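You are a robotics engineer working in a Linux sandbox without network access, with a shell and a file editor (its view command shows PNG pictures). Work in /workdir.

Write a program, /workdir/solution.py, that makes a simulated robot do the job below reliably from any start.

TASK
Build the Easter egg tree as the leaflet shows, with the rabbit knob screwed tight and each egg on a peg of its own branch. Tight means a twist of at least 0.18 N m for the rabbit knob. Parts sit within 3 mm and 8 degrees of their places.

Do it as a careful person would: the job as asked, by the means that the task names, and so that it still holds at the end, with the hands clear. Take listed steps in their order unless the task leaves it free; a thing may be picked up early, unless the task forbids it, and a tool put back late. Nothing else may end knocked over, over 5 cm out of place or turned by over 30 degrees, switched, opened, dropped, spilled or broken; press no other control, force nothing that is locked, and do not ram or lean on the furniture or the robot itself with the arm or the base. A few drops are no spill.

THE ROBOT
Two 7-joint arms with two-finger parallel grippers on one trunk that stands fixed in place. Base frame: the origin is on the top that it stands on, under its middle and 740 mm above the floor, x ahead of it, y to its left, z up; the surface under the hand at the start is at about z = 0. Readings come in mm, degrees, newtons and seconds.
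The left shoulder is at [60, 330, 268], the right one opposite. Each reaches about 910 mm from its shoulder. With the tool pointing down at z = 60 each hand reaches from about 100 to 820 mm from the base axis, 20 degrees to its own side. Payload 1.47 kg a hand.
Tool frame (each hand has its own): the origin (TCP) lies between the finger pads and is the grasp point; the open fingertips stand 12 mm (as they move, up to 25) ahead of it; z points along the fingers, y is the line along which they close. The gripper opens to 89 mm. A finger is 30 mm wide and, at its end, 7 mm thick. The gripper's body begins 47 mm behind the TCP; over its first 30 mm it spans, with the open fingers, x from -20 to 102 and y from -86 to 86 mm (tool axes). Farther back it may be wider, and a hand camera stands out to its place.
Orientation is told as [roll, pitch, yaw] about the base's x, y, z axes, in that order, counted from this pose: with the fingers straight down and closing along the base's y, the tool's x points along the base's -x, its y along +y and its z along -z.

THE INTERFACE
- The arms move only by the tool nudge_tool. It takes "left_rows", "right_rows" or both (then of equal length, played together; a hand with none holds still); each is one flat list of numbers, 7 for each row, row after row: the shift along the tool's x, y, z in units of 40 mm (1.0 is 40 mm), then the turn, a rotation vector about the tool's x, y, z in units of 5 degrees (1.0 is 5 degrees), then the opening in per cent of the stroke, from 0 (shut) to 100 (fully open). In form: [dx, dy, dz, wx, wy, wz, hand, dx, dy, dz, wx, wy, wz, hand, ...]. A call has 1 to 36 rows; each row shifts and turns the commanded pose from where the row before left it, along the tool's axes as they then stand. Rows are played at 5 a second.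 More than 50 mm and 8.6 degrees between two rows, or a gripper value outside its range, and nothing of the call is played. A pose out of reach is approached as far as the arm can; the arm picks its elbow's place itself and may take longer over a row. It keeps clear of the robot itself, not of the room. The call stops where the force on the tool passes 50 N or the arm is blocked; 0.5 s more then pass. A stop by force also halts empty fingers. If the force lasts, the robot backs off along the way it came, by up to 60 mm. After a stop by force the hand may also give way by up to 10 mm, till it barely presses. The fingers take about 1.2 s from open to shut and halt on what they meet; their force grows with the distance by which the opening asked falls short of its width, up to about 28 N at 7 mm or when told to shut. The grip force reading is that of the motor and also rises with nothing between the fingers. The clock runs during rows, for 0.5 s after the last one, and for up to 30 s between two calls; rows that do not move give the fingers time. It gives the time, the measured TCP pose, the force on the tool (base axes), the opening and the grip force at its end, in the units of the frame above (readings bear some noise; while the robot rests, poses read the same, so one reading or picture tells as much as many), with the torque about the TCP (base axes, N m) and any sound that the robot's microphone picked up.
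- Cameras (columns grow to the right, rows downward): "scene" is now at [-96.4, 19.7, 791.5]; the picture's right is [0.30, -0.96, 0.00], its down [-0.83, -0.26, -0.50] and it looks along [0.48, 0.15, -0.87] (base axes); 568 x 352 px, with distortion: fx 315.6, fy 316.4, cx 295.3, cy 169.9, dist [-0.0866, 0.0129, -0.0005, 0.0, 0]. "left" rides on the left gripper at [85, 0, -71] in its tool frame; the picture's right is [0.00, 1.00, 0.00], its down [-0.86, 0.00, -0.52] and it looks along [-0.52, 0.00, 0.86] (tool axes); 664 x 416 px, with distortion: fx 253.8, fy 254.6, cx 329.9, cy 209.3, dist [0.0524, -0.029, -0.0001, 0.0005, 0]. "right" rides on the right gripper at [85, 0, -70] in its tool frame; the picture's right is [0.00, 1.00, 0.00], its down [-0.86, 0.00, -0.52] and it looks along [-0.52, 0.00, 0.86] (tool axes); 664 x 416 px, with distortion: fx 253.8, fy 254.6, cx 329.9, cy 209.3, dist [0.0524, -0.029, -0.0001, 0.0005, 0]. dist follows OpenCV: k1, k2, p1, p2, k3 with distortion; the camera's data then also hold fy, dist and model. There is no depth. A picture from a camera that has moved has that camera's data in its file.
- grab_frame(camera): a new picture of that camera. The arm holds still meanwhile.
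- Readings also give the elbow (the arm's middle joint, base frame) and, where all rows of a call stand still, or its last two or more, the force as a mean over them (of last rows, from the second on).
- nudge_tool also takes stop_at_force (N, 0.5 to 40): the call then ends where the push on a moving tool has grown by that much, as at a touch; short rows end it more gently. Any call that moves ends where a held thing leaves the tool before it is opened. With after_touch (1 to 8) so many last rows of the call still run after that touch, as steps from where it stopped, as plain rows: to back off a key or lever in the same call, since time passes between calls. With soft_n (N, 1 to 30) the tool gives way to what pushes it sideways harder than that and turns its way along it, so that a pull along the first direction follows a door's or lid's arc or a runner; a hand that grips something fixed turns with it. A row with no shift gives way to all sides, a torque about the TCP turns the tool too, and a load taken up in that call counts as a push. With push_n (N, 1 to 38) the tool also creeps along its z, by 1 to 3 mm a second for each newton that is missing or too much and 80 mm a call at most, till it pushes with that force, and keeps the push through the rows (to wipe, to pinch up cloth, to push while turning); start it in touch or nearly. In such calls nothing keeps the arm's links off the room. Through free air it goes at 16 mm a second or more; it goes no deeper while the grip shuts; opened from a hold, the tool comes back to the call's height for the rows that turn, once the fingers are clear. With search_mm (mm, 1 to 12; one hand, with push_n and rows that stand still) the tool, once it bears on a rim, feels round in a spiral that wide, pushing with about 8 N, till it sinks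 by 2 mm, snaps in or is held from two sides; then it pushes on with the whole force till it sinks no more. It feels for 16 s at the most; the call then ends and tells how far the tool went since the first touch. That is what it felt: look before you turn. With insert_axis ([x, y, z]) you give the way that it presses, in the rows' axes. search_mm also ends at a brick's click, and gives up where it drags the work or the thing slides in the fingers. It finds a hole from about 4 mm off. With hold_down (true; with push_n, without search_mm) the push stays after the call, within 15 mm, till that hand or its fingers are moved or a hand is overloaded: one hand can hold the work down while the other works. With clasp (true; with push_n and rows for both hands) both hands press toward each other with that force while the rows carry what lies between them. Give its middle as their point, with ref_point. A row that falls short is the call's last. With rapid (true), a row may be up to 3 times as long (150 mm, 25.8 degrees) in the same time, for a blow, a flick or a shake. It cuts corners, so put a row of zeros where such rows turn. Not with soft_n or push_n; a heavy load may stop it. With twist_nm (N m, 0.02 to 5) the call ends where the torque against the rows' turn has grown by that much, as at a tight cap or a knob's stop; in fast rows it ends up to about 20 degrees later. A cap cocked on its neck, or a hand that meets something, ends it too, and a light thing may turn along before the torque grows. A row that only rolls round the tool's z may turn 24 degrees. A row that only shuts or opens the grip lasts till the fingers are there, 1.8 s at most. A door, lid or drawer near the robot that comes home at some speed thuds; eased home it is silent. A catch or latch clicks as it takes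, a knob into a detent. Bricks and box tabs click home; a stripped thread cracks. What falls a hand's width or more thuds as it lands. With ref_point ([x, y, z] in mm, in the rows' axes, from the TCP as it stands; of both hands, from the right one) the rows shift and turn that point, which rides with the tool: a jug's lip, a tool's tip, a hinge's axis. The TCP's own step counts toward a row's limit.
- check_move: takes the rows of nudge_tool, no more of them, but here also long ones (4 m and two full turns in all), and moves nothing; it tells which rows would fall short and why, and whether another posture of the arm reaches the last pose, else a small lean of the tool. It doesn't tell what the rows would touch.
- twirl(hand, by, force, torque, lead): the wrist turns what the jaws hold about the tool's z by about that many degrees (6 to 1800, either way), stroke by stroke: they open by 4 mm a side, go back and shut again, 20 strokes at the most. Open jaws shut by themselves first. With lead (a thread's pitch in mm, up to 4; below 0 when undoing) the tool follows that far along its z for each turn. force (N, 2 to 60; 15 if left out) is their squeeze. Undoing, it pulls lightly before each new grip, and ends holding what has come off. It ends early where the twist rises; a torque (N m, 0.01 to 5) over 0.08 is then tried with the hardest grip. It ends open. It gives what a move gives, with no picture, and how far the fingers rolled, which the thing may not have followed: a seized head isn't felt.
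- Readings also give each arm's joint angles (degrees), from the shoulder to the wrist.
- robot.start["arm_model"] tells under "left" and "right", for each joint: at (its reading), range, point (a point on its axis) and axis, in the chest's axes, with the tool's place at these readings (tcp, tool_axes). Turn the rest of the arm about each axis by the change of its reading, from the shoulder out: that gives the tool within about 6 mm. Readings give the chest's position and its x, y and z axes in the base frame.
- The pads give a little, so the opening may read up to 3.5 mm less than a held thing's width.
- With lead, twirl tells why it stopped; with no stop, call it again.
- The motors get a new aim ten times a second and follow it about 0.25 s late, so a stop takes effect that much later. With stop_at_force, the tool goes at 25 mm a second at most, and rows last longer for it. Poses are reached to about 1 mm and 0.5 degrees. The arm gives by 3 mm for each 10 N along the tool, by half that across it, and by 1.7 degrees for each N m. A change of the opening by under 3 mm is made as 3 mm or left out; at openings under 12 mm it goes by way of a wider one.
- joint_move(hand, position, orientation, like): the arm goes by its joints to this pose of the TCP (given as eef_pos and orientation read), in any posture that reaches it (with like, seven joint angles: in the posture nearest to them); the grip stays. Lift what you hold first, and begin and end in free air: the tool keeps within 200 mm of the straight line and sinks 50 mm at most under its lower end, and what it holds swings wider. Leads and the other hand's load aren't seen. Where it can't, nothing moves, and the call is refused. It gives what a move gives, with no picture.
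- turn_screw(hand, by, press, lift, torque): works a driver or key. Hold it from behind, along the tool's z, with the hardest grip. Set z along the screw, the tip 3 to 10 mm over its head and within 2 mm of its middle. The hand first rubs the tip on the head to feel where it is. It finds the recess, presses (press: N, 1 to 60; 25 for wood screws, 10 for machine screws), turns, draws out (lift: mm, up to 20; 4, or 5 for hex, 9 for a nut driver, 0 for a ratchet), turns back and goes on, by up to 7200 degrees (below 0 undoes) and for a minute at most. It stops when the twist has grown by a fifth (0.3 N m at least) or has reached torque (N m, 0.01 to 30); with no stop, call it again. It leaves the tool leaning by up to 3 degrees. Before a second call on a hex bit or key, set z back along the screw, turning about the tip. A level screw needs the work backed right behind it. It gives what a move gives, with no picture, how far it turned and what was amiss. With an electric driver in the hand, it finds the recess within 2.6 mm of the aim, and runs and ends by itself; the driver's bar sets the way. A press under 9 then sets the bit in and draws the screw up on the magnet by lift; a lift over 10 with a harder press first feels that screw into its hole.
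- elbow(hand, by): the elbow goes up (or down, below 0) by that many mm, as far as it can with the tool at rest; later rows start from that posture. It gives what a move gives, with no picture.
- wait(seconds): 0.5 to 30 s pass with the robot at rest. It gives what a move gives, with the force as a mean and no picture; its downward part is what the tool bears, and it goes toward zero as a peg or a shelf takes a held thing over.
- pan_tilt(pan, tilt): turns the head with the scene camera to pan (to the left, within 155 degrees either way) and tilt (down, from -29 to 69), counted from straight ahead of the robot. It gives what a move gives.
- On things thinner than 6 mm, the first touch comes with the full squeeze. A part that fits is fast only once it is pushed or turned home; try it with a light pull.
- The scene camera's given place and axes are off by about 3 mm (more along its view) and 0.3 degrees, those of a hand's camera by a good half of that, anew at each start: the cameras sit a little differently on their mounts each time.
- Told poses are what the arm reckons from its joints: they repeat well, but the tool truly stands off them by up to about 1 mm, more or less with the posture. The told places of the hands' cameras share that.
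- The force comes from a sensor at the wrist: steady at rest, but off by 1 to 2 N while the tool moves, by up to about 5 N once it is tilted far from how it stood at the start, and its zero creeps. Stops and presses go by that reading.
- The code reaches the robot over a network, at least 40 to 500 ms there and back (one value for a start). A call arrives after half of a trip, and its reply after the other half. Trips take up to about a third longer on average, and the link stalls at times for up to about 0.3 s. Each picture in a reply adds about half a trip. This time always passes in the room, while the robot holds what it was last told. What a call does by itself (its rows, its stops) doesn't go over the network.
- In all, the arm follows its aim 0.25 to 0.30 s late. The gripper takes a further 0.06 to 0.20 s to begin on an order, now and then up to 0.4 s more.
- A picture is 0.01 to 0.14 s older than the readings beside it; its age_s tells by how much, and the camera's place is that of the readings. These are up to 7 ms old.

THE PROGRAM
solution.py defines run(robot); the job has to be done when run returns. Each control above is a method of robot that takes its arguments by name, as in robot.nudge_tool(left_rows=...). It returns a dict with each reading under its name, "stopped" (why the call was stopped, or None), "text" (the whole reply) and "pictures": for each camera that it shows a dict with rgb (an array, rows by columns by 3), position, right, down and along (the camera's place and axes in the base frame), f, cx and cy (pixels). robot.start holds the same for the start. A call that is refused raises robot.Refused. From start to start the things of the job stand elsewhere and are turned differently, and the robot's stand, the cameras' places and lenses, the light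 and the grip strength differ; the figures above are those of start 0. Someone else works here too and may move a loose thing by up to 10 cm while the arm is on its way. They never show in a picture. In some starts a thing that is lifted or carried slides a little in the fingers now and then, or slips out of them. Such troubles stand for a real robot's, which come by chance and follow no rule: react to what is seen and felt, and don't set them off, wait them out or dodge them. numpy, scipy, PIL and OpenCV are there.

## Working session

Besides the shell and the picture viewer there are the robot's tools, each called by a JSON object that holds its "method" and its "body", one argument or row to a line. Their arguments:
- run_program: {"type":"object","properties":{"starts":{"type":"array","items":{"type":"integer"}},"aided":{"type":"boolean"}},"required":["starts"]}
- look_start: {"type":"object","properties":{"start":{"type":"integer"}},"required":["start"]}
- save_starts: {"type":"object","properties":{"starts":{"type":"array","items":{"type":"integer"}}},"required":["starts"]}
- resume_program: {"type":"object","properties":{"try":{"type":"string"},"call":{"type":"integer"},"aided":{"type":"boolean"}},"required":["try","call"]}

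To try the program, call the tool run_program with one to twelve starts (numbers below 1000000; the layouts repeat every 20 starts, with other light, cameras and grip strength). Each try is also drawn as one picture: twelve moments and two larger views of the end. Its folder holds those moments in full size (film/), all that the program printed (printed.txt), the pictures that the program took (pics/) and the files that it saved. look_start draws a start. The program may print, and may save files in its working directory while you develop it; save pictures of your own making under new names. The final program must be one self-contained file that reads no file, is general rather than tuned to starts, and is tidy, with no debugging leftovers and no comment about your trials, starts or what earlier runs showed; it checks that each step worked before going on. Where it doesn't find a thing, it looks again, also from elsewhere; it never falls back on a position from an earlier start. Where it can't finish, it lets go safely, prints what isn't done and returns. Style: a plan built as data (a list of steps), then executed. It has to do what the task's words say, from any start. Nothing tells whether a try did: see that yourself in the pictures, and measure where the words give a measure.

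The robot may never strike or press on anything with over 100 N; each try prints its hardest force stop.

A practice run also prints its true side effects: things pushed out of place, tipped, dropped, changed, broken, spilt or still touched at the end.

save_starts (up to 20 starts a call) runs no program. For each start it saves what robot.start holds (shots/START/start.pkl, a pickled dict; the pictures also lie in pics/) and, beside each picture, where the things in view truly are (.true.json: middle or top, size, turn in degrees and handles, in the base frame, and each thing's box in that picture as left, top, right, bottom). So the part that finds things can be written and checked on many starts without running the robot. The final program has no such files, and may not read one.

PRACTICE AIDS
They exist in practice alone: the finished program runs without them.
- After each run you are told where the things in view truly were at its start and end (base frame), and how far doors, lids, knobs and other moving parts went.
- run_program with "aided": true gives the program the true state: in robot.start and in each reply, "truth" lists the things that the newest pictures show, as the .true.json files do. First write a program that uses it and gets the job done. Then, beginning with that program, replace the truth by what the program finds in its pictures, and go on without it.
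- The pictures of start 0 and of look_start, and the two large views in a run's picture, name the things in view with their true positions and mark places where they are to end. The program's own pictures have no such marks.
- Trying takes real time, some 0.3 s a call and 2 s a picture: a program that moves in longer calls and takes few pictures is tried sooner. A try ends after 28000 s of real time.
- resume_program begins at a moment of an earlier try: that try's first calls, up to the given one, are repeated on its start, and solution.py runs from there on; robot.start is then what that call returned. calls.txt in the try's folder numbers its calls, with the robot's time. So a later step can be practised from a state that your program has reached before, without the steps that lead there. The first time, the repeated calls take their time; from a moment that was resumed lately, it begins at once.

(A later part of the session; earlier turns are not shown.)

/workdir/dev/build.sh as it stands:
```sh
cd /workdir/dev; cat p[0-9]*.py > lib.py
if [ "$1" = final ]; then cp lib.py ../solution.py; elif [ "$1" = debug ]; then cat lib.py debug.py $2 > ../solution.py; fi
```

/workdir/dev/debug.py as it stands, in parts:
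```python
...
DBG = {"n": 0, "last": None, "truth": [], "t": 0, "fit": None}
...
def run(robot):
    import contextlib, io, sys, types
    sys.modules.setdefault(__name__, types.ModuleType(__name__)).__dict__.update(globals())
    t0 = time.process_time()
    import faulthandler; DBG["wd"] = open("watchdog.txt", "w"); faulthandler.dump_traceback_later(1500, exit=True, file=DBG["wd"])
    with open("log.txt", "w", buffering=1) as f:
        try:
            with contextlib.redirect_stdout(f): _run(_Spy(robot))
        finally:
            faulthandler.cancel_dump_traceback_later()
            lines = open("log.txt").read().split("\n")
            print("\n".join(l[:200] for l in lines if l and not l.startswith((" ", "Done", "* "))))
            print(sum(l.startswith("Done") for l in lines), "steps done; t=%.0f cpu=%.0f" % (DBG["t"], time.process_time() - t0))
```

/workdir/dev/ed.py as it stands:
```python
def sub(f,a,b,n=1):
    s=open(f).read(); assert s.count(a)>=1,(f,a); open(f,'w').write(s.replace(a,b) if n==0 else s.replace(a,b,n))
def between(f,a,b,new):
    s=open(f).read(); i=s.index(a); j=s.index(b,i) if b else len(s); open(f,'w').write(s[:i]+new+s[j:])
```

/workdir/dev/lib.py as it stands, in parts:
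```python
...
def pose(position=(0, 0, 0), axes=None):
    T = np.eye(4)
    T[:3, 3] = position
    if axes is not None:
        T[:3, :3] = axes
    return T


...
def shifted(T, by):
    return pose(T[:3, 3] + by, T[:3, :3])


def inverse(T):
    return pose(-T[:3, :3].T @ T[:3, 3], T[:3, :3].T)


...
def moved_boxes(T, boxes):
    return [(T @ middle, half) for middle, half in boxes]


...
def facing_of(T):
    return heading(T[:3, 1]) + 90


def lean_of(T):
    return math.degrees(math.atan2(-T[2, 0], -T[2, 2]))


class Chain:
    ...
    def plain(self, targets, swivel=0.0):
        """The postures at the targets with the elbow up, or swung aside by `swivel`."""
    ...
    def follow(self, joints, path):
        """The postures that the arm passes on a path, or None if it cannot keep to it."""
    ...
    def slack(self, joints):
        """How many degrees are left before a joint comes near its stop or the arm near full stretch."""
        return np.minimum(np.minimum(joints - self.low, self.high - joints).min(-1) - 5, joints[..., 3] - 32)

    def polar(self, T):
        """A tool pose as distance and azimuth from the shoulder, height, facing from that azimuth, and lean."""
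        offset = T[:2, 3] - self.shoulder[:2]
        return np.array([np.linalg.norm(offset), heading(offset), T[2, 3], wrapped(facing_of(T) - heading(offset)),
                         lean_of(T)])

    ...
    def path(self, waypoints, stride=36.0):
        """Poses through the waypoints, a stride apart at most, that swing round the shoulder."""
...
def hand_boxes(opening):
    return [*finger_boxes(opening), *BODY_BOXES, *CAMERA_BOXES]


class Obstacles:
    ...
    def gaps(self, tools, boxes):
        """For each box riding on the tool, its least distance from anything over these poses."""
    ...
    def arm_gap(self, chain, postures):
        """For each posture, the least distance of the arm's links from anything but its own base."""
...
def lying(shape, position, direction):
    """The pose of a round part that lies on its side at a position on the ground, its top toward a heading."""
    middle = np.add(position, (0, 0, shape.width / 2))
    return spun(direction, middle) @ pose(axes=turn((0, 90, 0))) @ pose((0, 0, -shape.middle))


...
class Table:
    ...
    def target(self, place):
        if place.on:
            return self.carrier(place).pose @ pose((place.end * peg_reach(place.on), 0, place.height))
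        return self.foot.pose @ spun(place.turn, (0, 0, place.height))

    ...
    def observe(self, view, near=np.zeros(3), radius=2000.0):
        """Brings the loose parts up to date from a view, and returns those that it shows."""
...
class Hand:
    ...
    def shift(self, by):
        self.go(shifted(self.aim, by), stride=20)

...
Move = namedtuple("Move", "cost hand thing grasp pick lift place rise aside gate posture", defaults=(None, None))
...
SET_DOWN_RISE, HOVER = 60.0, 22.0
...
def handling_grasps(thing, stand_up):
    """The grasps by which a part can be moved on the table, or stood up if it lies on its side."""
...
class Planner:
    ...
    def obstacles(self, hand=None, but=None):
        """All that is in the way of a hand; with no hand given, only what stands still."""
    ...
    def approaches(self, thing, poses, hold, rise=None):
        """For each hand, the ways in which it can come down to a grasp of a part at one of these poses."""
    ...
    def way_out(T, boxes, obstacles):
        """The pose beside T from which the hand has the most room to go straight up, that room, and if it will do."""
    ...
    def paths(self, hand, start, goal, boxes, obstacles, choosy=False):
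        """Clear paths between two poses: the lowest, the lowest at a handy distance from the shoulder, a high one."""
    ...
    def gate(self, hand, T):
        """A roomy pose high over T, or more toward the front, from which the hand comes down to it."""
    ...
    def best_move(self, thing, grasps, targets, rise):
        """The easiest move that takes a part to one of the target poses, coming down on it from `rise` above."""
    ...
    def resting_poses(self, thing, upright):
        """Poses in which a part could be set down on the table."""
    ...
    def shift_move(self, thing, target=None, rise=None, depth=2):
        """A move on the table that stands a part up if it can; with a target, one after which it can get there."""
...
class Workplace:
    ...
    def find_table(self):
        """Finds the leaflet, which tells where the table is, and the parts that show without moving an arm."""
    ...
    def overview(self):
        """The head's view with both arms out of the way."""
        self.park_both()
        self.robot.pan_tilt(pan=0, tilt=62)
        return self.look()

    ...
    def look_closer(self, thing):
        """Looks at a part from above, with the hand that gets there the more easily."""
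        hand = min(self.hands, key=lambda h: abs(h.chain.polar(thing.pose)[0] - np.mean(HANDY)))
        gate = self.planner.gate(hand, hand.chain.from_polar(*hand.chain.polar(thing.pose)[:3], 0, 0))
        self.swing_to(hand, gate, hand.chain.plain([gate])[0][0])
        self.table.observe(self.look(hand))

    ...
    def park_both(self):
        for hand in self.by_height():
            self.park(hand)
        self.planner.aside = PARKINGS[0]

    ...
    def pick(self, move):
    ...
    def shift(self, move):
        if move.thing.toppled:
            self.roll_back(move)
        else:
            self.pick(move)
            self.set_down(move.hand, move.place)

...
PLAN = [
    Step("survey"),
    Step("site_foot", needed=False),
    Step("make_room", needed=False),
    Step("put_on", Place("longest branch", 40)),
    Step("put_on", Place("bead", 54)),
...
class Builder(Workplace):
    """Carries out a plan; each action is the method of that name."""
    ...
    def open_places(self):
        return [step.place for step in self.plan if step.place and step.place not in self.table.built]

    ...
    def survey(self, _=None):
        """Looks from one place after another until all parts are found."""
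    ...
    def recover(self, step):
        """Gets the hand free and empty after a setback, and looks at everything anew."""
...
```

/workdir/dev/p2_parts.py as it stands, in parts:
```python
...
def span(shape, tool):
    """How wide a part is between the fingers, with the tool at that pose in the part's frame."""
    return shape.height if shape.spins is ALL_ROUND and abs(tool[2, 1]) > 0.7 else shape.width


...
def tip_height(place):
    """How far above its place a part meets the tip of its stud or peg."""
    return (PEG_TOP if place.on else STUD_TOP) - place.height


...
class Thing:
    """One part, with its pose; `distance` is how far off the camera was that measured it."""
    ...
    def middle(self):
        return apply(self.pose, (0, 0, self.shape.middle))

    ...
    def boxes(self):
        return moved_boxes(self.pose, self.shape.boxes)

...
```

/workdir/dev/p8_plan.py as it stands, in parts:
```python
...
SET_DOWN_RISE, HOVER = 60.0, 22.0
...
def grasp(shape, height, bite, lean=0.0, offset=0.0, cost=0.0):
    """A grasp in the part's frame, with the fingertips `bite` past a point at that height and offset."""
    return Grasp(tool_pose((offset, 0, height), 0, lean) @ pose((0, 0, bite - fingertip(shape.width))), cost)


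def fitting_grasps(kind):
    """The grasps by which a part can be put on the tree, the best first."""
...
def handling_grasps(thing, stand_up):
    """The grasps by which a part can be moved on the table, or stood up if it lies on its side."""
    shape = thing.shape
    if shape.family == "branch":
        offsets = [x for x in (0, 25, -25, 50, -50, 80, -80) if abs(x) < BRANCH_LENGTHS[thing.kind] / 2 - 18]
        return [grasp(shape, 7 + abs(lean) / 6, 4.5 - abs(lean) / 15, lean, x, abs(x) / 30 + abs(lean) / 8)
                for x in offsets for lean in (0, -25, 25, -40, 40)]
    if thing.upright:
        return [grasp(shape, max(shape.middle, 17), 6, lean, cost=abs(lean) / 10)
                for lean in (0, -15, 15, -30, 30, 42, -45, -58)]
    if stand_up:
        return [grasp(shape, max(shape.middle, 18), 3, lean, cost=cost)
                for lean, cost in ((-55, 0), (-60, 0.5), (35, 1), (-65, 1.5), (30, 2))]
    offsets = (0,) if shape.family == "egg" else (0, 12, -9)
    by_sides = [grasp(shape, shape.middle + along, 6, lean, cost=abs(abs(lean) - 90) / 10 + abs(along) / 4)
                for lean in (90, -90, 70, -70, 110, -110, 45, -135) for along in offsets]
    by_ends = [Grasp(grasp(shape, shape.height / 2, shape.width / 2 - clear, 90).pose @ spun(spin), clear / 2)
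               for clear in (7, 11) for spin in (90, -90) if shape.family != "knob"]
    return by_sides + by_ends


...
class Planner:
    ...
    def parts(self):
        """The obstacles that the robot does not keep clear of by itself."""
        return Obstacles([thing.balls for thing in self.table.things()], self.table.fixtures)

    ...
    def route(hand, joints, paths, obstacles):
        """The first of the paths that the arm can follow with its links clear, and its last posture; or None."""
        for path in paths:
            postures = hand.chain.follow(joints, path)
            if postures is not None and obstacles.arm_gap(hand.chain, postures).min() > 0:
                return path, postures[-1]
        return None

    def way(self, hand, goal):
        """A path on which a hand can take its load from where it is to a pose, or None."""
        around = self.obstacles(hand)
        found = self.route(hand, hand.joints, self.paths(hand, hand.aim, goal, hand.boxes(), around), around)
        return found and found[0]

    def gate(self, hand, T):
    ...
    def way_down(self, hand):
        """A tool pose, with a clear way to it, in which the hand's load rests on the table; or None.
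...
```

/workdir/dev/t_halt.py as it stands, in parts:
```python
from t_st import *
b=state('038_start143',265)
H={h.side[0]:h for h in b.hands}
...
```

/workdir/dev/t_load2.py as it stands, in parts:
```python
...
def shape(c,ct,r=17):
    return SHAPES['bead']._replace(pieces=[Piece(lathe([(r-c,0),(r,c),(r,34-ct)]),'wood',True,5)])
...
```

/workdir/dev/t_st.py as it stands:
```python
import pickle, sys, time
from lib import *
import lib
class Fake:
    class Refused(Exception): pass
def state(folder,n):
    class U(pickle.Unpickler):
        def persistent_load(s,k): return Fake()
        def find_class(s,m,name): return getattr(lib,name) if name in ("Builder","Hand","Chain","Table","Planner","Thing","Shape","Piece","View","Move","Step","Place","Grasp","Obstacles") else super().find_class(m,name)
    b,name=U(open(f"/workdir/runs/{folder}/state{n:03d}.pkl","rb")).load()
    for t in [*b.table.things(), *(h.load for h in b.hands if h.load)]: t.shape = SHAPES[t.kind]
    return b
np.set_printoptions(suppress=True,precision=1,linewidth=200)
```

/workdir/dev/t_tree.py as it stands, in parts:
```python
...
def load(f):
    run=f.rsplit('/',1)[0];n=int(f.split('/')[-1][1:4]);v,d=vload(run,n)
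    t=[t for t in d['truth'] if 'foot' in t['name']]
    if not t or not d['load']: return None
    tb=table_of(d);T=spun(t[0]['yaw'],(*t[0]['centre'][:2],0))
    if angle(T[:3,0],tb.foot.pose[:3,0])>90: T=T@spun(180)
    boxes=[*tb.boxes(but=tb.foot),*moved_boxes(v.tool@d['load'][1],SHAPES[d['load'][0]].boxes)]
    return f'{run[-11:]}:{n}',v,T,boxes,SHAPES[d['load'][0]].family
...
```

```bash
cd /workdir/dev; cat > /tmp/a.py <<'E'
from t_st import *
def desc(m): return m and f"{m.thing.kind} {m.hand.side[0]} c={m.cost:.1f} span={span(m.thing.shape,m.grasp)} picklean={lean_of(m.pick):.0f} facing={facing_of(m.pick):.0f} roll={m.hand.chain.polar(m.pick)[3]:.0f}>{m.hand.chain.polar(m.place)[3]:.0f} J3={m.posture[2]:.0f} aside={m.aside} pick {m.pick[:3,3]} to {m.place[:3,3]}"
def nxt(b):
    place=b.open_places()[0];return place,b.table.target(place),tip_height(place)+HOVER
b=state('038_start96',417);place,T,rise=nxt(b);t0=time.time()
egg=[t for t in b.table.loose if t.kind==place.kind][0];P=b.planner
egg.pose=lying(egg.shape,(508,-281,0),0)
poses=P.resting_poses(egg,False);print(len(poses))
g=handling_grasps(egg,False)[5]
a=P.approaches(egg,poses,g,60);print({h.side:len(v) for h,v in a.items()})
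print(desc(P.best_move(egg,[g],poses,60)))
print(desc(P.shift_move(egg)))
E
PYTHONPATH=.:$PYTHONPATH timeout 400 python3 /tmp/a.py
```

```text
96
{'left': 89, 'right': 91}
None
None
```

```bash
cd /workdir/dev; cat >> /tmp/a.py <<'E'
pk=P.approaches(egg,[egg.pose],g)[b.hands[1]][0];pl=a[b.hands[1]][0];hand=b.hands[1]
move=Move(0,hand,egg,g.pose,pk.tool,pk.lift,pl.tool,60,60)
around=P.obstacles(hand,egg);over=shifted(pk.tool,pk.lift);gate=P.gate(hand,over);print(over[:3,3],gate[:3,3])
bx=hand_boxes(53);loaded=[*hand_boxes(38), *moved_boxes(inverse(move.grasp), egg.shape.boxes)]
print([(x[0][:3,3],x[1:]) for x in (P.way_out(T,bx,P.obstacles(hand)) for T in (gate,over))])
print([(x[0][:3,3],x[1:]) for x in (P.way_out(T,loaded,around) for T in (over,shifted(pl.tool,60*Z)))])
print(len(list(P.paths(hand,gate,over,bx,P.obstacles(hand),True))),len(list(P.paths(hand,over,shifted(pl.tool,60*Z),loaded,around,True))))
(post,),(r,)=hand.chain.plain([gate],0);print(post,r)
for p in P.paths(hand,gate,over,bx,P.obstacles(hand),True):
    q=hand.chain.follow(post,p);print(q is not None and around.arm_gap(hand.chain,q).min(), q is not None and q[-1])
q2=hand.chain.follow(q[-1],hand.chain.path([over,pk.tool,over]));print(q2)
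E
PYTHONPATH=.:$PYTHONPATH timeout 400 python3 /tmp/a.py
```

```text
96
{'left': 89, 'right': 91}
None
None
[ 501.8 -281.    97.1] [ 501.8 -281.   360. ]
[(array([ 501.8, -281. ,  360. ]), (24.0, np.True_)), (array([ 501.8, -281. ,   97.1]), (24.0, np.True_))]
[(array([ 501.8, -281. ,   97.1]), (24.0, np.True_)), (array([326.9,  84.7,  96. ]), (24.0, np.True_))]
3 3
[  6.3  -6.3   0.  102.2   0.   84.1   6.3] True
False False
False False
91.14764867763509 [  3.6  -0.3   2.1 150.1 -10.6  10.5  15.8]
None
```

```bash
cd /workdir/dev; cat > /tmp/e.py <<'E'
from ed import *
sub('p8_plan.py','''for lean in (90, -90, 70, -70, 110, -110, 45, -135) for along''','''for lean in (90, -90, 100, -100, 70, -70, 110, -110, 45, -135) for along''')
sub('debug.py','dump_traceback_later(1500','dump_traceback_later(2600')
E
PYTHONPATH=.:$PYTHONPATH python3 /tmp/e.py; sh build.sh; cat > /tmp/a.py <<'E'
from t_st import *
def desc(m): return m and f"{m.thing.kind} {m.hand.side[0]} c={m.cost:.1f} span={span(m.thing.shape,m.grasp)} picklean={lean_of(m.pick):.0f} facing={facing_of(m.pick):.0f} roll={m.hand.chain.polar(m.pick)[3]:.0f}>{m.hand.chain.polar(m.place)[3]:.0f} J3={m.posture[2]:.0f} aside={m.aside} pick {m.pick[:3,3]} to {m.place[:3,3]}"
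def nxt(b):
    place=b.open_places()[0];return place,b.table.target(place),tip_height(place)+HOVER
b=state('038_start96',417);place,T,rise=nxt(b);t0=time.time()
egg=[t for t in b.table.loose if t.kind==place.kind][0]
for d in (0,180):
    egg.pose=lying(egg.shape,(508,-281,0),d);t0=time.time()
    print(d,desc(b.planner.shift_move(egg,T,rise)),round(time.time()-t0,1))
print('--- 98')
b=state('038_start98',298);place,T,rise=nxt(b);h=b.move.hand;P=b.planner
print(desc(b.move), P.way_down(h), P.way(h,shifted(b.move.pick,60*Z)) is not None)
t=Thing(h.load.kind,b.move.pick@h.load.pose);h.load=None;b.table.loose.append(t)
for k in range(3):
    m=P.best_move(t,fitting_grasps(t.kind),[T],rise);print(desc(m))
    P.failed.append(b.move if k==0 else m)
print('--- 143')
b=state('038_start143',253);place,T,rise=nxt(b);P=b.planner
for t in b.table.loose:
    if t.kind==place.kind: print(desc(P.best_move(t,fitting_grasps(t.kind),[T],rise)))
E
PYTHONPATH=.:$PYTHONPATH timeout 400 python3 /tmp/a.py; cat drop2.py; nproc
```

```text
0 yellow egg r c=2.2 span=38.0 picklean=-10 facing=0 roll=-6>3 J3=0 aside=60 pick [ 504.9 -281.    36.8] to [328.4  87.3  36.8] 1.3
180 None 0.8
--- 98
blue egg l c=3.4 span=38.0 picklean=-12 facing=225 roll=-58>-105 J3=-0 aside=135 pick [ 219.7 -367.2   35.7] to [ 503.  -121.9  137.7] None False
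blue egg l c=5.8 span=38.0 picklean=-25 facing=225 roll=-58>-90 J3=-0 aside=100 pick [ 221.8 -365.    34.7] to [ 504.9 -118.8  136.5]
blue egg r c=8.5 span=38.0 picklean=-25 facing=120 roll=136>110 J3=-0 aside=60 pick [ 220.5 -375.7   34.8] to [ 504.8 -128.4  136.5]
blue egg l c=9.1 span=38.0 picklean=10 facing=45 roll=122>1 J3=-0 aside=135 pick [ 219.  -367.9   36. ] to [ 502.  -125.5  137.8]
--- 143
blue egg r c=3.0 span=38.0 picklean=10 facing=30 roll=-22>92 J3=-0 aside=60 pick [416.3 126.6  35.8] to [184.5 105.7 137.8]
blue egg l c=5.8 span=38.0 picklean=10 facing=-15 roll=69>-103 J3=0 aside=135 pick [ 118.  -184.9   35.8] to [184.5 104.2 137.8]

# ================= drop tests (development only)
DROPS = {"long branch": "across", "short branch": "tree", "bead": "tree", "blue egg": "tree", "purple egg": "tree", "longest branch": "foot"}
_fetch = Workplace.fetch
def _fetch2(b, kind, target, rise):
    h = _fetch(b, kind, target, rise); how = DROPS.pop(kind, None)
    rng = np.random.default_rng(int(abs(b.table.leaflet[1])) + len(DROPS))
    if how == "foot":
        by = apply(spun(rng.uniform(0, 360)), (rng.uniform(20, 45), 0, 0)); b.table.foot.pose = shifted(b.table.foot.pose, by); print("FOOT BELIEF", by.round())
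        try: b.drive(h, shifted(h.aim, by))
        except Trouble: pass
    if how in (None, "foot"): return h
    goals = []
    if how == "across":
        for o in b.table.loose:
            if o.shape.family == "branch":
                goals += [shifted(o.pose @ spun(s + rng.uniform(-25, 25)) @ pose((rng.uniform(-70, 70), 0, 0)), 80 * Z) @ inverse(h.load.pose) for s in (90, -90, 50, -50, 130, -130)]
    else:
        goals = [shifted(h.aim, apply(spun(a), (rng.uniform(35, 70), 0, 0))) for a in rng.uniform(0, 360, 10)]
    for g in goals:
        if b.planner.obstacles(h).gaps([g], h.boxes()).min() > 10 and b.planner.way(h, g):
            b.drive(h, g); h.set_grip(70); h.set_grip(0); print("DROPPED", kind, how, (h.tool @ h.load.pose)[:3, 3].round()); h.check_load()
    return h
Workplace.fetch = _fetch2
2
```

```bash
cd /workdir/dev; cat > /tmp/e.py <<'E'
from ed import *
sub('p8_plan.py','''for lean in (90, -90, 100, -100, 70, -70, 110, -110, 45, -135) for along''','''for lean in (90, -90, 80, -80, 100, -100, 70, -70, 110, -110, 45, -135) for along''')
E
PYTHONPATH=.:$PYTHONPATH python3 /tmp/e.py; sh build.sh; cat > /tmp/a.py <<'E'
from t_st import *
b=state('038_start98',298);h=b.move.hand;P=b.planner
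around=P.obstacles(h);goal=shifted(b.move.pick,60*Z)
print(h.joints,h.chain.slack(h.joints),around.arm_gap(h.chain,h.joints[None]),P.aside,around.gaps([h.aim],h.boxes()))
print([(x[0][:3,3],x[1:]) for x in (P.way_out(T,h.boxes(),around) for T in (h.aim,goal))])
for p in P.paths(h,h.aim,goal,h.boxes(),around):
    q=h.chain.follow(h.joints,p);print(len(p),np.array([T[:3,3] for T in p]).max(0),q is not None and around.arm_gap(h.chain,q))
E
PYTHONPATH=.:$PYTHONPATH timeout 400 python3 /tmp/a.py
```

```text
[ 68.8  54.7  10.1  56.9   2.1  63.1 -61.7] 24.9 [25.7] 135 [30.  30.  30.  30.  30.  30.  30.  30.  30.  30.  10.7 30.   1.7 11.9 30.  30. ]
[(array([ 252.2, -367.7,  119.5]), (np.float64(1.6621246337890625), np.True_)), (array([ 240.9, -388.4,  105.7]), (np.float64(8.908355712890625), np.True_))]
8 [ 252.2 -367.2  119.5] False
```

```bash
cd /workdir/dev; cat > /tmp/e.py <<'E'
from ed import *
sub('p8_plan.py','''        around = self.obstacles(hand)
        found = self.route(hand, hand.joints, self.paths(hand, hand.aim, goal, hand.boxes(), around), around)
        return found and found[0]
''','''        around, boxes, direct = self.obstacles(hand), hand.boxes(), hand.chain.path([hand.aim, goal], 18)
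        short_cuts = [direct] if 0 < len(direct) < 4 and self.parts().gaps(direct, boxes).min() > 2 else []
        paths = itertools.chain(self.paths(hand, hand.aim, goal, boxes, around), short_cuts)
        found = self.route(hand, hand.joints, paths, around)
        return found and found[0]
''')
sub('p8_plan.py','''if 0 < len(direct) < 4 and''','''if len(direct) < 4 and''')
E
PYTHONPATH=.:$PYTHONPATH python3 /tmp/e.py; sh build.sh; cat >> /tmp/a.py <<'E'
print(P.way(h,goal))
E
PYTHONPATH=.:$PYTHONPATH timeout 400 python3 /tmp/a.py; cat > ends.py <<'E'

# ================= end-to-end grasp tests (development only)
def _lay(b, thing, poses, grasps):
    m = b.planner.best_move(thing, grasps, poses, SET_DOWN_RISE)
    print("TEST lay", thing.kind, m is not None)
    if m: b.shift(m)
    return m
def _carry(b):
    b.survey()
    for kind in TEST_KINDS:
        try:
            get = lambda: next(t for t in b.table.loose if t.kind == kind and not t.upright)
            t = min((t for t in b.table.loose if t.kind == kind), key=lambda t: np.linalg.norm(t.middle[:2] - (380, 0)))
            _lay(b, t, b.planner.resting_poses(t, False), [grasp(t.shape, max(t.shape.middle, 18), 3, -45)])
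            b.table.observe(b.overview())
            t = get(); lf = b.table.leaflet
            ends = [g for g in handling_grasps(t, False) if abs(g.pose[2, 1]) > .7]
            spots = [lying(t.shape, (lf[0] - t.shape.width / 2 - 0.5, lf[1] + y, 0), d) for y in (-170, 170, -110, 110, 0) for d in (90, -90)]
            spots = [T for T in spots if b.planner.obstacles(but=t).gaps([shifted(T, (-12, 0, 12))], t.shape.boxes).min() > 11]
            _lay(b, t, spots, ends)
            b.table.loose = [x for x in b.table.loose if x is not get()]
            b.table.observe(b.overview())
            print("TEST truth", [(x["name"], x["centre"], x.get("tilt")) for x in DBG["truth"] if x.get("tilt", 0) > 20])
            if not [x for x in b.table.loose if x.kind == kind and not x.upright]: b.survey()
            for k in range(2):
                t = get(); print("TEST at", t.middle, t.pose[:3, 2], t.distance)
                m = b.planner.shift_move(t)
                if m is None: b.look_closer(t); m = b.planner.shift_move(get())
                print("TEST shift", m and span(t.shape, m.grasp), m and abs(m.grasp[2, 1]))
                b.shift(m)
        except (Trouble, StopIteration, AttributeError) as e:
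            print("TEST trouble", repr(e))
            b.recover(PLAN[0])
    b.park_both()
    return []
TEST_KINDS = ["yellow egg", "bead"]
Builder.carry_out = _carry
E
sh build.sh debug ends.py
```

```text
[ 68.8  54.7  10.1  56.9   2.1  63.1 -61.7] 24.9 [25.7] 135 [30.  30.  30.  30.  30.  30.  30.  30.  30.  30.  10.7 30.   1.7 11.9 30.  30. ]
[(array([ 252.2, -367.7,  119.5]), (np.float64(1.6621246337890625), np.True_)), (array([ 240.9, -388.4,  105.7]), (np.float64(8.908355712890625), np.True_))]
8 [ 252.2 -367.2  119.5] False
[array([[  -0.7,   -0.7,   -0.1,  219.7],
       [  -0.7,    0.7,   -0.1, -367.2],
       [   0.2,    0. ,   -1. ,   95.7],
       [   0. ,    0. ,    0. ,    1. ]])]
```

{"method": "run_program", "body": {
  "starts": [96,143],
  "aided": true
}}

```text
start 96: the program ran to its end; ended at 178 s after 75 calls; force stops 0; side effects: none; picture: runs/039_start96/film.png
truly, at the start (base frame, mm): egg tree foot middle [383.0, -145.0, 105.0], turned -92.0 degrees; longest branch middle [298.0, 144.0, 13.0], turned 0.0 degrees; wooden bead middle [341.0, -286.0, 17.0], turned -174.0 degrees; pink peg egg middle [230.0, -177.0, 25.0], turned 115.0 degrees; pink peg egg middle [256.0, -350.0, 25.0], turned 28.0 degrees; long branch middle [551.0, 261.0, 13.0], turned 15.0 degrees; wooden bead middle [200.0, -462.0, 17.0], turned -134.0 degrees; blue peg egg middle [331.0, -468.0, 25.0], turned -53.0 degrees; blue peg egg middle [403.0, -396.0, 25.0], turned 72.0 degrees; short branch middle [380.0, 70.0, 13.0], turned 9.0 degrees; wooden bead middle [493.0, -360.0, 17.0], turned 119.0 degrees; yellow peg egg middle [468.0, -293.0, 25.0], turned 55.0 degrees; yellow peg egg middle [467.0, -581.0, 25.0], turned 42.0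 degrees; shortest branch middle [430.0, -2.0, 13.0], turned -13.0 degrees; purple peg egg middle [392.0, -551.0, 25.0], turned 46.0 degrees; purple peg egg middle [588.0, -529.0, 25.0], turned 29.0 degrees
truly, at the end (base frame, mm): egg tree foot middle [383.0, -145.0, 105.0], turned -92.0 degrees; longest branch middle [298.0, 144.0, 13.0], turned 0.0 degrees; wooden bead middle [161.0, -58.0, 16.0], turned -180.0 degrees; pink peg egg middle [230.0, -177.0, 25.0], turned 115.0 degrees; pink peg egg middle [256.0, -350.0, 25.0], turned 28.0 degrees; long branch middle [551.0, 261.0, 13.0], turned 15.0 degrees; wooden bead middle [200.0, -462.0, 17.0], turned -134.0 degrees; blue peg egg middle [331.0, -468.0, 25.0], turned -53.0 degrees; blue peg egg middle [403.0, -396.0, 25.0], turned 72.0 degrees; short branch middle [380.0, 70.0, 13.0], turned 9.0 degrees; wooden bead middle [493.0, -360.0, 17.0], turned 119.0 degrees; yellow peg egg middle [233.0, 32.0, 18.0], turned -34.0 degrees; yellow peg egg middle [467.0, -581.0, 25.0], turned 42.0 degrees; shortest branch middle [430.0, -2.0, 13.0], turned -13.0 degrees; purple peg egg middle [392.0, -551.0, 25.0], turned 46.0 degrees; purple peg egg middle [588.0, -529.0, 25.0], turned 29.0 degrees
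TEST lay yellow egg True
TEST trouble StopIteration()
TEST lay bead True
TEST trouble StopIteration()
0 steps done; t=177 cpu=25

start 143: the program ran to its end; ended at 150 s after 65 calls; force stops 0; side effects: none; picture: runs/039_start143/film.png
truly, at the start (base frame, mm): egg tree foot middle [282.0, 106.0, 105.0], turned 94.0 degrees; longest branch middle [389.0, 312.0, 13.0], turned 0.0 degrees; wooden bead middle [315.0, -87.0, 17.0], turned -93.0 degrees; pink peg egg middle [220.0, -151.0, 25.0], turned -4.0 degrees; pink peg egg middle [434.0, -119.0, 25.0], turned -157.0 degrees; long branch middle [415.0, 502.0, 13.0], turned 161.0 degrees; wooden bead middle [448.0, -318.0, 17.0], turned 115.0 degrees; blue peg egg middle [115.0, -184.0, 25.0], turned 121.0 degrees; blue peg egg middle [414.0, 125.0, 25.0], turned 175.0 degrees; short branch middle [393.0, 253.0, 13.0], turned -8.0 degrees; wooden bead middle [359.0, -371.0, 17.0], turned 47.0 degrees; yellow peg egg middle [370.0, -273.0, 25.0], turned 175.0 degrees; yellow peg egg middle [493.0, -56.0, 25.0], turned 88.0 degrees; shortest branch middle [279.0, 387.0, 13.0], turned -23.0 degrees; purple peg egg middle [414.0, 37.0, 25.0], turned 126.0 degrees; purple peg egg middle [121.0, -101.0, 25.0], turned -152.0 degrees
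truly, at the end (base frame, mm): egg tree foot middle [282.0, 106.0, 105.0], turned 94.0 degrees; longest branch middle [389.0, 312.0, 13.0], turned 0.0 degrees; wooden bead middle [359.0, -87.0, 16.0], turned -30.0 degrees; pink peg egg middle [220.0, -151.0, 25.0], turned -4.0 degrees; pink peg egg middle [434.0, -119.0, 25.0], turned -157.0 degrees; long branch middle [415.0, 502.0, 13.0], turned 161.0 degrees; wooden bead middle [448.0, -318.0, 17.0], turned 115.0 degrees; blue peg egg middle [115.0, -184.0, 25.0], turned 121.0 degrees; blue peg egg middle [414.0, 125.0, 25.0], turned 175.0 degrees; short branch middle [393.0, 253.0, 13.0], turned -8.0 degrees; wooden bead middle [359.0, -371.0, 17.0], turned 47.0 degrees; yellow peg egg middle [370.0, -273.0, 25.0], turned 175.0 degrees; yellow peg egg middle [527.0, -18.0, 18.0], turned 0.0 degrees; shortest branch middle [279.0, 387.0, 13.0], turned -23.0 degrees; purple peg egg middle [414.0, 37.0, 25.0], turned 126.0 degrees; purple peg egg middle [121.0, -101.0, 25.0], turned -152.0 degrees
TEST lay yellow egg True
TEST lay yellow egg True
TEST truth [('yellow peg egg', [527.0, -18.0, 18.0], 99)]
TEST trouble StopIteration()
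TEST lay bead True
TEST trouble StopIteration()
0 steps done; t=150 cpu=26
```

```bash
cd /workdir/dev; for r in 96 143; do echo == $r; grep "seen\|TEST\|PICK\|picture\| L #\|n=2  p.*w=[345]" ../runs/039_start$r/log.txt | sed 's/; \(pink\|blue\|purple\|long\|short\|rabbit\)[^;]*//g; s/F=.*w=/w=/; s/q=.*//' | cut -c1-200; done
```

```text
== 96
   seen pink egg 229.8 -175.2; yellow egg 468.0 -291.4; bead 341.9 -285.0; bead 494.4 -358.8
   seen yellow egg 467.3 -293.9; bead 492.1 -360.6; bead 339.9 -286.6
   seen pink egg 256.1 -347.2; yellow egg 467.3 -293.9; yellow egg 466.8 -579.1; bead 200.4 -460.8; bead 339.9 -286.6; bead 492.1 -360.6
  #5 picture scene
   seen pink egg 230.0 -175.0; yellow egg 467.3 -293.9; yellow egg 466.8 -579.1; bead 339.9 -286.6; bead 492.1 -360.6; bead 456.5 -568.2 lying
  #7 picture left
   seen pink egg 230.0 -175.0
  #10 picture right
   seen pink egg 228.3 -177.0; yellow egg 466.4 -578.8; yellow egg 466.9 -292.1; bead 491.7 -358.8; bead 340.2 -285.8; bead 199.4 -461.8
  #13 picture left
   seen long branch 551.9 260.0
  #16 picture right
   seen pink egg 227.9 -178.8; yellow egg 466.9 -292.1; yellow egg 466.4 -578.8; bead 491.7 -358.8; bead 339.0 -287.7; bead 199.4 -461.8
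  #19 picture left
   seen long branch 551.9 260.0; yellow egg 466.9 -292.1; bead 339.0 -287.7
  #22 picture right
   seen pink egg 256.0 -349.5; yellow egg 466.9 -292.1; bead 491.7 -358.8; bead 340.7 -286.0; bead 200.0 -462.1; yellow egg 466.4 -579.8
  #25 picture left
   seen pink egg 230.5 -178.5
  #28 picture right
   seen pink egg 255.2 -350.3; bead 200.0 -462.1; bead 340.7 -286.6
  #31 picture left
   seen yellow egg 466.9 -292.1; bead 491.7 -358.8
  #34 picture right
   seen yellow egg 465.8 -292.5; bead 490.8 -359.6
TEST lay yellow egg True
 PICK #34 t=80 yellow egg [ 466. -293.   22.] left c=2.9 off=-15 lean=-45 roll=-64>-29 J3=0 aside=60 to [230.  25.  34.]
  #39 picture left
   seen blue egg 402.6 -396.7; yellow egg 467.9 -293.7; bead 340.7 -286.6; bead 492.9 -360.6
  #42 t=102 nudge l n=2  p=[475.2, -280.7, 36.0] o=[0.0, 44.9, 60.2] w=38.0 
  #45 picture left
 L #45 load s=0.79 n=66 k=1 moved [-0.7  0.1  0.9 -0.   0.2 -0. ] err [-1.  -0.4 -0.7] tilt 90 vs 89.6
  #47 t=118 nudge l n=2  p=[230.8, 23.6, 33.5] o=[0.2, -45.4, 89.8] w=52.7 
  #52 picture scene
   seen pink egg 229.1 -178.0; yellow egg 232.5 37.9; yellow egg 466.4 -579.8; bead 340.7 -286.6; bead 492.9 -360.6; bead 457.8 -569.0 lying
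TEST trouble StopIteration()
  #53 picture left
   seen long branch 549.8 261.5
  #55 picture scene
   seen pink egg 229.1 -178.0; yellow egg 232.5 38.1; yellow egg 466.4 -579.8; bead 340.7 -286.6; bead 492.9 -360.6; bead 458.6 -569.4 lying
TEST lay bead True
 PICK #55 t=131 bead [ 341. -287.   17.] right c=7.3 off=-15 lean=-45 roll=69>18 J3=-26 aside=60 to [155. -44.  32.]
  #59 picture right
   seen pink egg 228.4 -176.6; bead 492.9 -360.6; bead 339.9 -285.5
  #62 t=148 nudge r n=2  p=[336.2, -299.2, 32.8] o=[0.0, 45.0, -104.8] w=32.3 
  #65 picture right
 L #65 load s=0.76 n=112 k=245 moved [-0.1  0.   0.3  0.  -0.4  0. ] err [-1.2  1.  -0.7] tilt 90 vs 90.2
  #67 t=164 nudge r n=2  p=[155.1, -43.4, 31.7] o=[0.2, -44.5, -89.8] w=48.3 
  #72 picture scene
   seen pink egg 228.4 -176.6; yellow egg 232.5 37.9; yellow egg 466.4 -579.8; bead 162.1 -58.2; bead 492.9 -360.6
TEST trouble StopIteration()
  #73 picture right
   seen blue egg 402.6 -396.7; yellow egg 466.4 -579.8; bead 492.9 -360.6; bead 200.0 -462.1
  #75 picture scene
   seen pink egg 228.4 -176.6; yellow egg 232.4 37.9; yellow egg 466.4 -579.8; bead 161.5 -58.3; bead 492.9 -360.6; bead 458.9 -569.0 lying
== 143
   seen pink egg 218.4 -149.6; yellow egg 368.5 -271.5; yellow egg 491.0 -55.3; bead 357.8 -369.0; bead 446.5 -316.1; bead 314.2 -86.4
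   seen pink egg 433.7 -119.4; yellow egg 493.3 -56.8; bead 315.4 -87.3
   seen pink egg 433.3 -119.3; yellow egg 369.9 -273.5; yellow egg 492.8 -56.6; bead 315.0 -87.8; bead 358.4 -371.6; bead 447.7 -318.4
  #6 picture scene
   seen pink egg 218.2 -149.8; yellow egg 369.9 -273.5; yellow egg 492.8 -56.6; bead 358.4 -371.6; bead 315.0 -87.8; bead 447.7 -318.4
TEST lay yellow egg True
 PICK #6 t=18 yellow egg [493. -57.  22.] right c=2.0 off=-15 lean=-45 roll=-64>-87 J3=-0 aside=60 to [512. -98.  34.]
  #10 picture right
   seen yellow egg 493.0 -56.3
  #13 t=34 nudge r n=2  p=[480.7, -48.8, 37.0] o=[0.2, 45.0, 149.8] w=37.5 
  #16 picture right
 L #16 load s=0.86 n=67 k=1 moved [-0.1 -0.2  0.2 -0.   0.1 -0. ] err [-0.9 -0.4 -0.3] tilt 90 vs 89.8
  #18 t=47 nudge r n=2  p=[513.0, -98.2, 33.4] o=[-0.3, -44.9, 120.0] w=53.2 
  #23 picture scene
   seen pink egg 218.4 -149.8; yellow egg 504.9 -84.9 lying; yellow egg 369.9 -273.5; bead 358.4 -371.6; bead 315.0 -87.8; bead 447.7 -318.4
TEST lay yellow egg True
 PICK #23 t=56 yellow egg [505. -85.  20.] left c=5.9 off=12 lean=45 roll=-107>-143 J3=-0 aside=60 to [517. -18.  31.]
  #27 picture left
   seen pink egg 433.7 -119.2; yellow egg 511.2 -85.6 lying
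  #30 t=74 nudge l n=2  p=[511.9, -88.5, 32.5] o=[-0.2, -0.3, 25.8] w=50.8 
  #33 picture left
 L #33 load none moved [0. 0. 0. 0. 0. 0.] err [ 1.3 -0.7  1. ] tilt 98 vs 90.5
  #40 picture scene
   seen pink egg 218.5 -149.7; yellow egg 369.9 -273.5; yellow egg 519.1 -14.0; bead 358.4 -371.6; bead 315.0 -87.8; bead 447.7 -318.4
TEST truth [('yellow peg egg', [527.0, -18.0, 18.0], 99)]
  #42 picture scene
   seen pink egg 218.4 -149.8; yellow egg 369.9 -273.5; yellow egg 519.3 -13.1; bead 358.4 -371.6; bead 315.0 -87.8; bead 447.7 -318.4
TEST trouble StopIteration()
  #43 picture left
   seen blue egg 413.5 125.2
  #45 picture scene
   seen pink egg 218.4 -149.7; yellow egg 369.9 -273.5; yellow egg 519.1 -12.9; bead 358.4 -371.6; bead 315.0 -87.8; bead 447.7 -318.4
TEST lay bead True
 PICK #45 t=105 bead [315. -88.  17.] left c=4.8 off=-15 lean=-45 roll=-78>-64 J3=-0 aside=60 to [347. -99.  32.]
  #49 picture left
   seen pink egg 219.8 -150.8; yellow egg 370.3 -273.5; bead 315.4 -87.2
  #52 t=122 nudge l n=2  p=[325.9, -75.9, 33.0] o=[-0.1, 45.1, 44.6] w=32.4 
  #55 picture left
 L #55 load s=0.75 n=115 k=245 moved [ 1.6  0.1  0.2  0.  -1.  -0. ] err [ 0.4  0.3 -0. ] tilt 90 vs 91.0
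  #57 t=136 nudge l n=2  p=[346.9, -97.9, 34.5] o=[0.3, -44.2, 59.9] w=48.3 
  #62 picture scene
   seen pink egg 219.8 -150.8; yellow egg 370.3 -273.5; yellow egg 519.1 -13.1; bead 358.4 -371.6; bead 355.9 -84.1; bead 447.7 -318.4
TEST trouble StopIteration()
  #63 picture left
   seen blue egg 413.5 125.2
  #65 picture scene
   seen pink egg 219.8 -150.8; yellow egg 370.3 -273.5; yellow egg 519.1 -13.6; bead 358.4 -371.6; bead 355.7 -83.9; bead 447.7 -318.4
```

```bash
cd /workdir/dev; cat > /tmp/e.py <<'E'
from ed import *
sub('ends.py','''            b.table.observe(b.overview())
            t = get(); lf''','''            t = get(); b.look_closer(t)
            t = get(); lf''')
sub('ends.py','''            b.table.loose = [x for x in b.table.loose if x is not get()]
''','''            where = get().middle; b.table.loose.remove(get())
''')
sub('ends.py','''            if not [x for x in b.table.loose if x.kind == kind and not x.upright]: b.survey()
''','''            b.look_closer(min((x for x in b.table.loose if x.kind == kind), key=lambda x: np.linalg.norm(x.middle - where)))
''')
sub('ends.py','''    b.survey()
    for kind''','''    b.find_table(); b.table.observe(b.overview())
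    for kind''')
sub('ends.py','''(Trouble, StopIteration, AttributeError)''','''(Trouble, StopIteration, AttributeError, ValueError)''')
sub('ends.py','''            b.recover(PLAN[0])''','''            b.survey = lambda: None; b.recover(PLAN[0])''')
E
PYTHONPATH=.:$PYTHONPATH python3 /tmp/e.py; sh build.sh debug ends.py
```

```text
(no output)
```

{"method": "run_program", "body": {
  "starts": [96,143],
  "aided": true
}}

```text
start 96: the program crashed; ended at 111 s after 41 calls; force stops 0; side effects: none; picture: runs/040_start96/film.png
truly, at the start (base frame, mm): egg tree foot middle [383.0, -145.0, 105.0], turned -92.0 degrees; longest branch middle [298.0, 144.0, 13.0], turned 0.0 degrees; wooden bead middle [341.0, -286.0, 17.0], turned -174.0 degrees; pink peg egg middle [230.0, -177.0, 25.0], turned 115.0 degrees; pink peg egg middle [256.0, -350.0, 25.0], turned 28.0 degrees; long branch middle [551.0, 261.0, 13.0], turned 15.0 degrees; wooden bead middle [200.0, -462.0, 17.0], turned -134.0 degrees; blue peg egg middle [331.0, -468.0, 25.0], turned -53.0 degrees; blue peg egg middle [403.0, -396.0, 25.0], turned 72.0 degrees; short branch middle [380.0, 70.0, 13.0], turned 9.0 degrees; wooden bead middle [493.0, -360.0, 17.0], turned 119.0 degrees; yellow peg egg middle [468.0, -293.0, 25.0], turned 55.0 degrees; yellow peg egg middle [467.0, -581.0, 25.0], turned 42.0 degrees; shortest branch middle [430.0, -2.0, 13.0], turned -13.0 degrees; purple peg egg middle [392.0, -551.0, 25.0], turned 46.0 degrees; purple peg egg middle [588.0, -529.0, 25.0], turned 29.0 degrees
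truly, at the end (base frame, mm): egg tree foot middle [451.0, -142.0, 105.0], turned -92.0 degrees; longest branch middle [298.0, 144.0, 13.0], turned 0.0 degrees; wooden bead middle [341.0, -286.0, 17.0], turned -174.0 degrees; pink peg egg middle [230.0, -177.0, 25.0], turned 115.0 degrees; pink peg egg middle [256.0, -350.0, 25.0], turned 28.0 degrees; long branch middle [551.0, 261.0, 13.0], turned 15.0 degrees; wooden bead middle [200.0, -462.0, 17.0], turned -134.0 degrees; blue peg egg middle [331.0, -468.0, 25.0], turned -53.0 degrees; blue peg egg middle [403.0, -396.0, 25.0], turned 72.0 degrees; short branch middle [380.0, 70.0, 13.0], turned 9.0 degrees; wooden bead middle [493.0, -360.0, 17.0], turned 119.0 degrees; yellow peg egg middle [520.0, 26.0, 18.0], turned -139.0 degrees; yellow peg egg middle [467.0, -581.0, 25.0], turned 42.0 degrees; shortest branch middle [430.0, -2.0, 13.0], turned -13.0 degrees; purple peg egg middle [392.0, -551.0, 25.0], turned 46.0 degrees; purple peg egg middle [588.0, -529.0, 25.0], turned 29.0 degrees
TEST lay yellow egg True
TEST lay yellow egg True
TEST truth [('yellow peg egg', [520.0, 26.0, 18.0], 99), ('rabbit knob', [651.0, -426.0, 15.0], 92)]
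TEST trouble StopIteration()
0 steps done; t=110 cpu=16
Traceback (most recent call last):
  File "solution.py", line 2395, in _carry
    t = get(); print("TEST at", t.middle, t.pose[:3, 2], t.distance)
  File "solution.py", line 2381, in <lambda>
    get = lambda: next(t for t in b.table.loose if t.kind == kind and not t.upright)
                  ~~~~^^^^^^^^^^^^^^^^^^^^^^^^^^^^^^^^^^^^^^^^^^^^^^^^^^^^^^^^^^^^^^
StopIteration

During handling of the above exception, another exception occurred:

Traceback (most recent call last):
  File "solution.py", line 2364, in run
    with contextlib.redirect_stdout(f): _run(_Spy(robot))
                                        ~~~~^^^^^^^^^^^^^
  File "solution.py", line 2240, in run
    not_done = builder.carry_out()
  File "solution.py", line 2402, in _carry
    b.survey = lambda: None; b.recover(PLAN[0])
                             ~~~~~~~~~^^^^^^^^^
  File "solution.py", line 2275, in g
    if before: before(*a, **k)
               ~~~~~~^^^^^^^^^
  File "solution.py", line 2341, in save
    with open("state%03d.pkl" % DBG["n"], "wb") as f: _P(f).dump((b, name))
                                                      ~~~~~~~~~~^^^^^^^^^^^
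AttributeError: Can't get local object '_carry.<locals>.<lambda>'

start 143: the program crashed; ended at 67 s after 27 calls; force stops 0; side effects: none; picture: runs/040_start143/film.png
truly, at the start (base frame, mm): egg tree foot middle [282.0, 106.0, 105.0], turned 94.0 degrees; longest branch middle [389.0, 312.0, 13.0], turned 0.0 degrees; wooden bead middle [315.0, -87.0, 17.0], turned -93.0 degrees; pink peg egg middle [220.0, -151.0, 25.0], turned -4.0 degrees; pink peg egg middle [434.0, -119.0, 25.0], turned -157.0 degrees; long branch middle [415.0, 502.0, 13.0], turned 161.0 degrees; wooden bead middle [448.0, -318.0, 17.0], turned 115.0 degrees; blue peg egg middle [115.0, -184.0, 25.0], turned 121.0 degrees; blue peg egg middle [414.0, 125.0, 25.0], turned 175.0 degrees; short branch middle [393.0, 253.0, 13.0], turned -8.0 degrees; wooden bead middle [359.0, -371.0, 17.0], turned 47.0 degrees; yellow peg egg middle [370.0, -273.0, 25.0], turned 175.0 degrees; yellow peg egg middle [493.0, -56.0, 25.0], turned 88.0 degrees; shortest branch middle [279.0, 387.0, 13.0], turned -23.0 degrees; purple peg egg middle [414.0, 37.0, 25.0], turned 126.0 degrees; purple peg egg middle [121.0, -101.0, 25.0], turned -152.0 degrees
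truly, at the end (base frame, mm): egg tree foot middle [282.0, 106.0, 105.0], turned 94.0 degrees; longest branch middle [389.0, 312.0, 13.0], turned 0.0 degrees; wooden bead middle [315.0, -87.0, 17.0], turned -93.0 degrees; pink peg egg middle [220.0, -151.0, 25.0], turned -4.0 degrees; pink peg egg middle [434.0, -119.0, 25.0], turned -157.0 degrees; long branch middle [415.0, 502.0, 13.0], turned 161.0 degrees; wooden bead middle [448.0, -318.0, 17.0], turned 115.0 degrees; blue peg egg middle [115.0, -184.0, 25.0], turned 121.0 degrees; blue peg egg middle [414.0, 125.0, 25.0], turned 175.0 degrees; short branch middle [393.0, 253.0, 13.0], turned -8.0 degrees; wooden bead middle [359.0, -371.0, 17.0], turned 47.0 degrees; yellow peg egg middle [370.0, -273.0, 25.0], turned 175.0 degrees; yellow peg egg middle [513.0, -88.0, 18.0], turned 25.0 degrees; shortest branch middle [279.0, 387.0, 13.0], turned -23.0 degrees; purple peg egg middle [414.0, 37.0, 25.0], turned 126.0 degrees; purple peg egg middle [121.0, -101.0, 25.0], turned -152.0 degrees
TEST lay yellow egg True
TEST lay yellow egg True
TEST trouble Trouble('the yellow egg is not where it was seen')
0 steps done; t=67 cpu=9
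Traceback (most recent call last):
  File "solution.py", line 2389, in _carry
    _lay(b, t, spots, ends)
    ~~~~^^^^^^^^^^^^^^^^^^^
  File "solution.py", line 2375, in _lay
    if m: b.shift(m)
          ~~~~~~~^^^
  File "solution.py", line 1904, in shift
    self.pick(move)
    ~~~~~~~~~^^^^^^
  File "solution.py", line 1866, in pick
    hand, (part, tool) = move.hand, self.reach(move)
                                    ~~~~~~~~~~^^^^^^
  File "solution.py", line 1858, in reach
    raise Trouble(f"the {thing.kind} is not where it was seen")
<run_path>.Trouble: the yellow egg is not where it was seen

During handling of the above exception, another exception occurred:

Traceback (most recent call last):
  File "solution.py", line 2364, in run
    with contextlib.redirect_stdout(f): _run(_Spy(robot))
                                        ~~~~^^^^^^^^^^^^^
  File "solution.py", line 2240, in run
    not_done = builder.carry_out()
  File "solution.py", line 2402, in _carry
    b.survey = lambda: None; b.recover(PLAN[0])
                             ~~~~~~~~~^^^^^^^^^
  File "solution.py", line 2275, in g
    if before: before(*a, **k)
               ~~~~~~^^^^^^^^^
  File "solution.py", line 2341, in save
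    with open("state%03d.pkl" % DBG["n"], "wb") as f: _P(f).dump((b, name))
                                                      ~~~~~~~~~~^^^^^^^^^^^
AttributeError: Can't get local object '_carry.<locals>.<lambda>'
```

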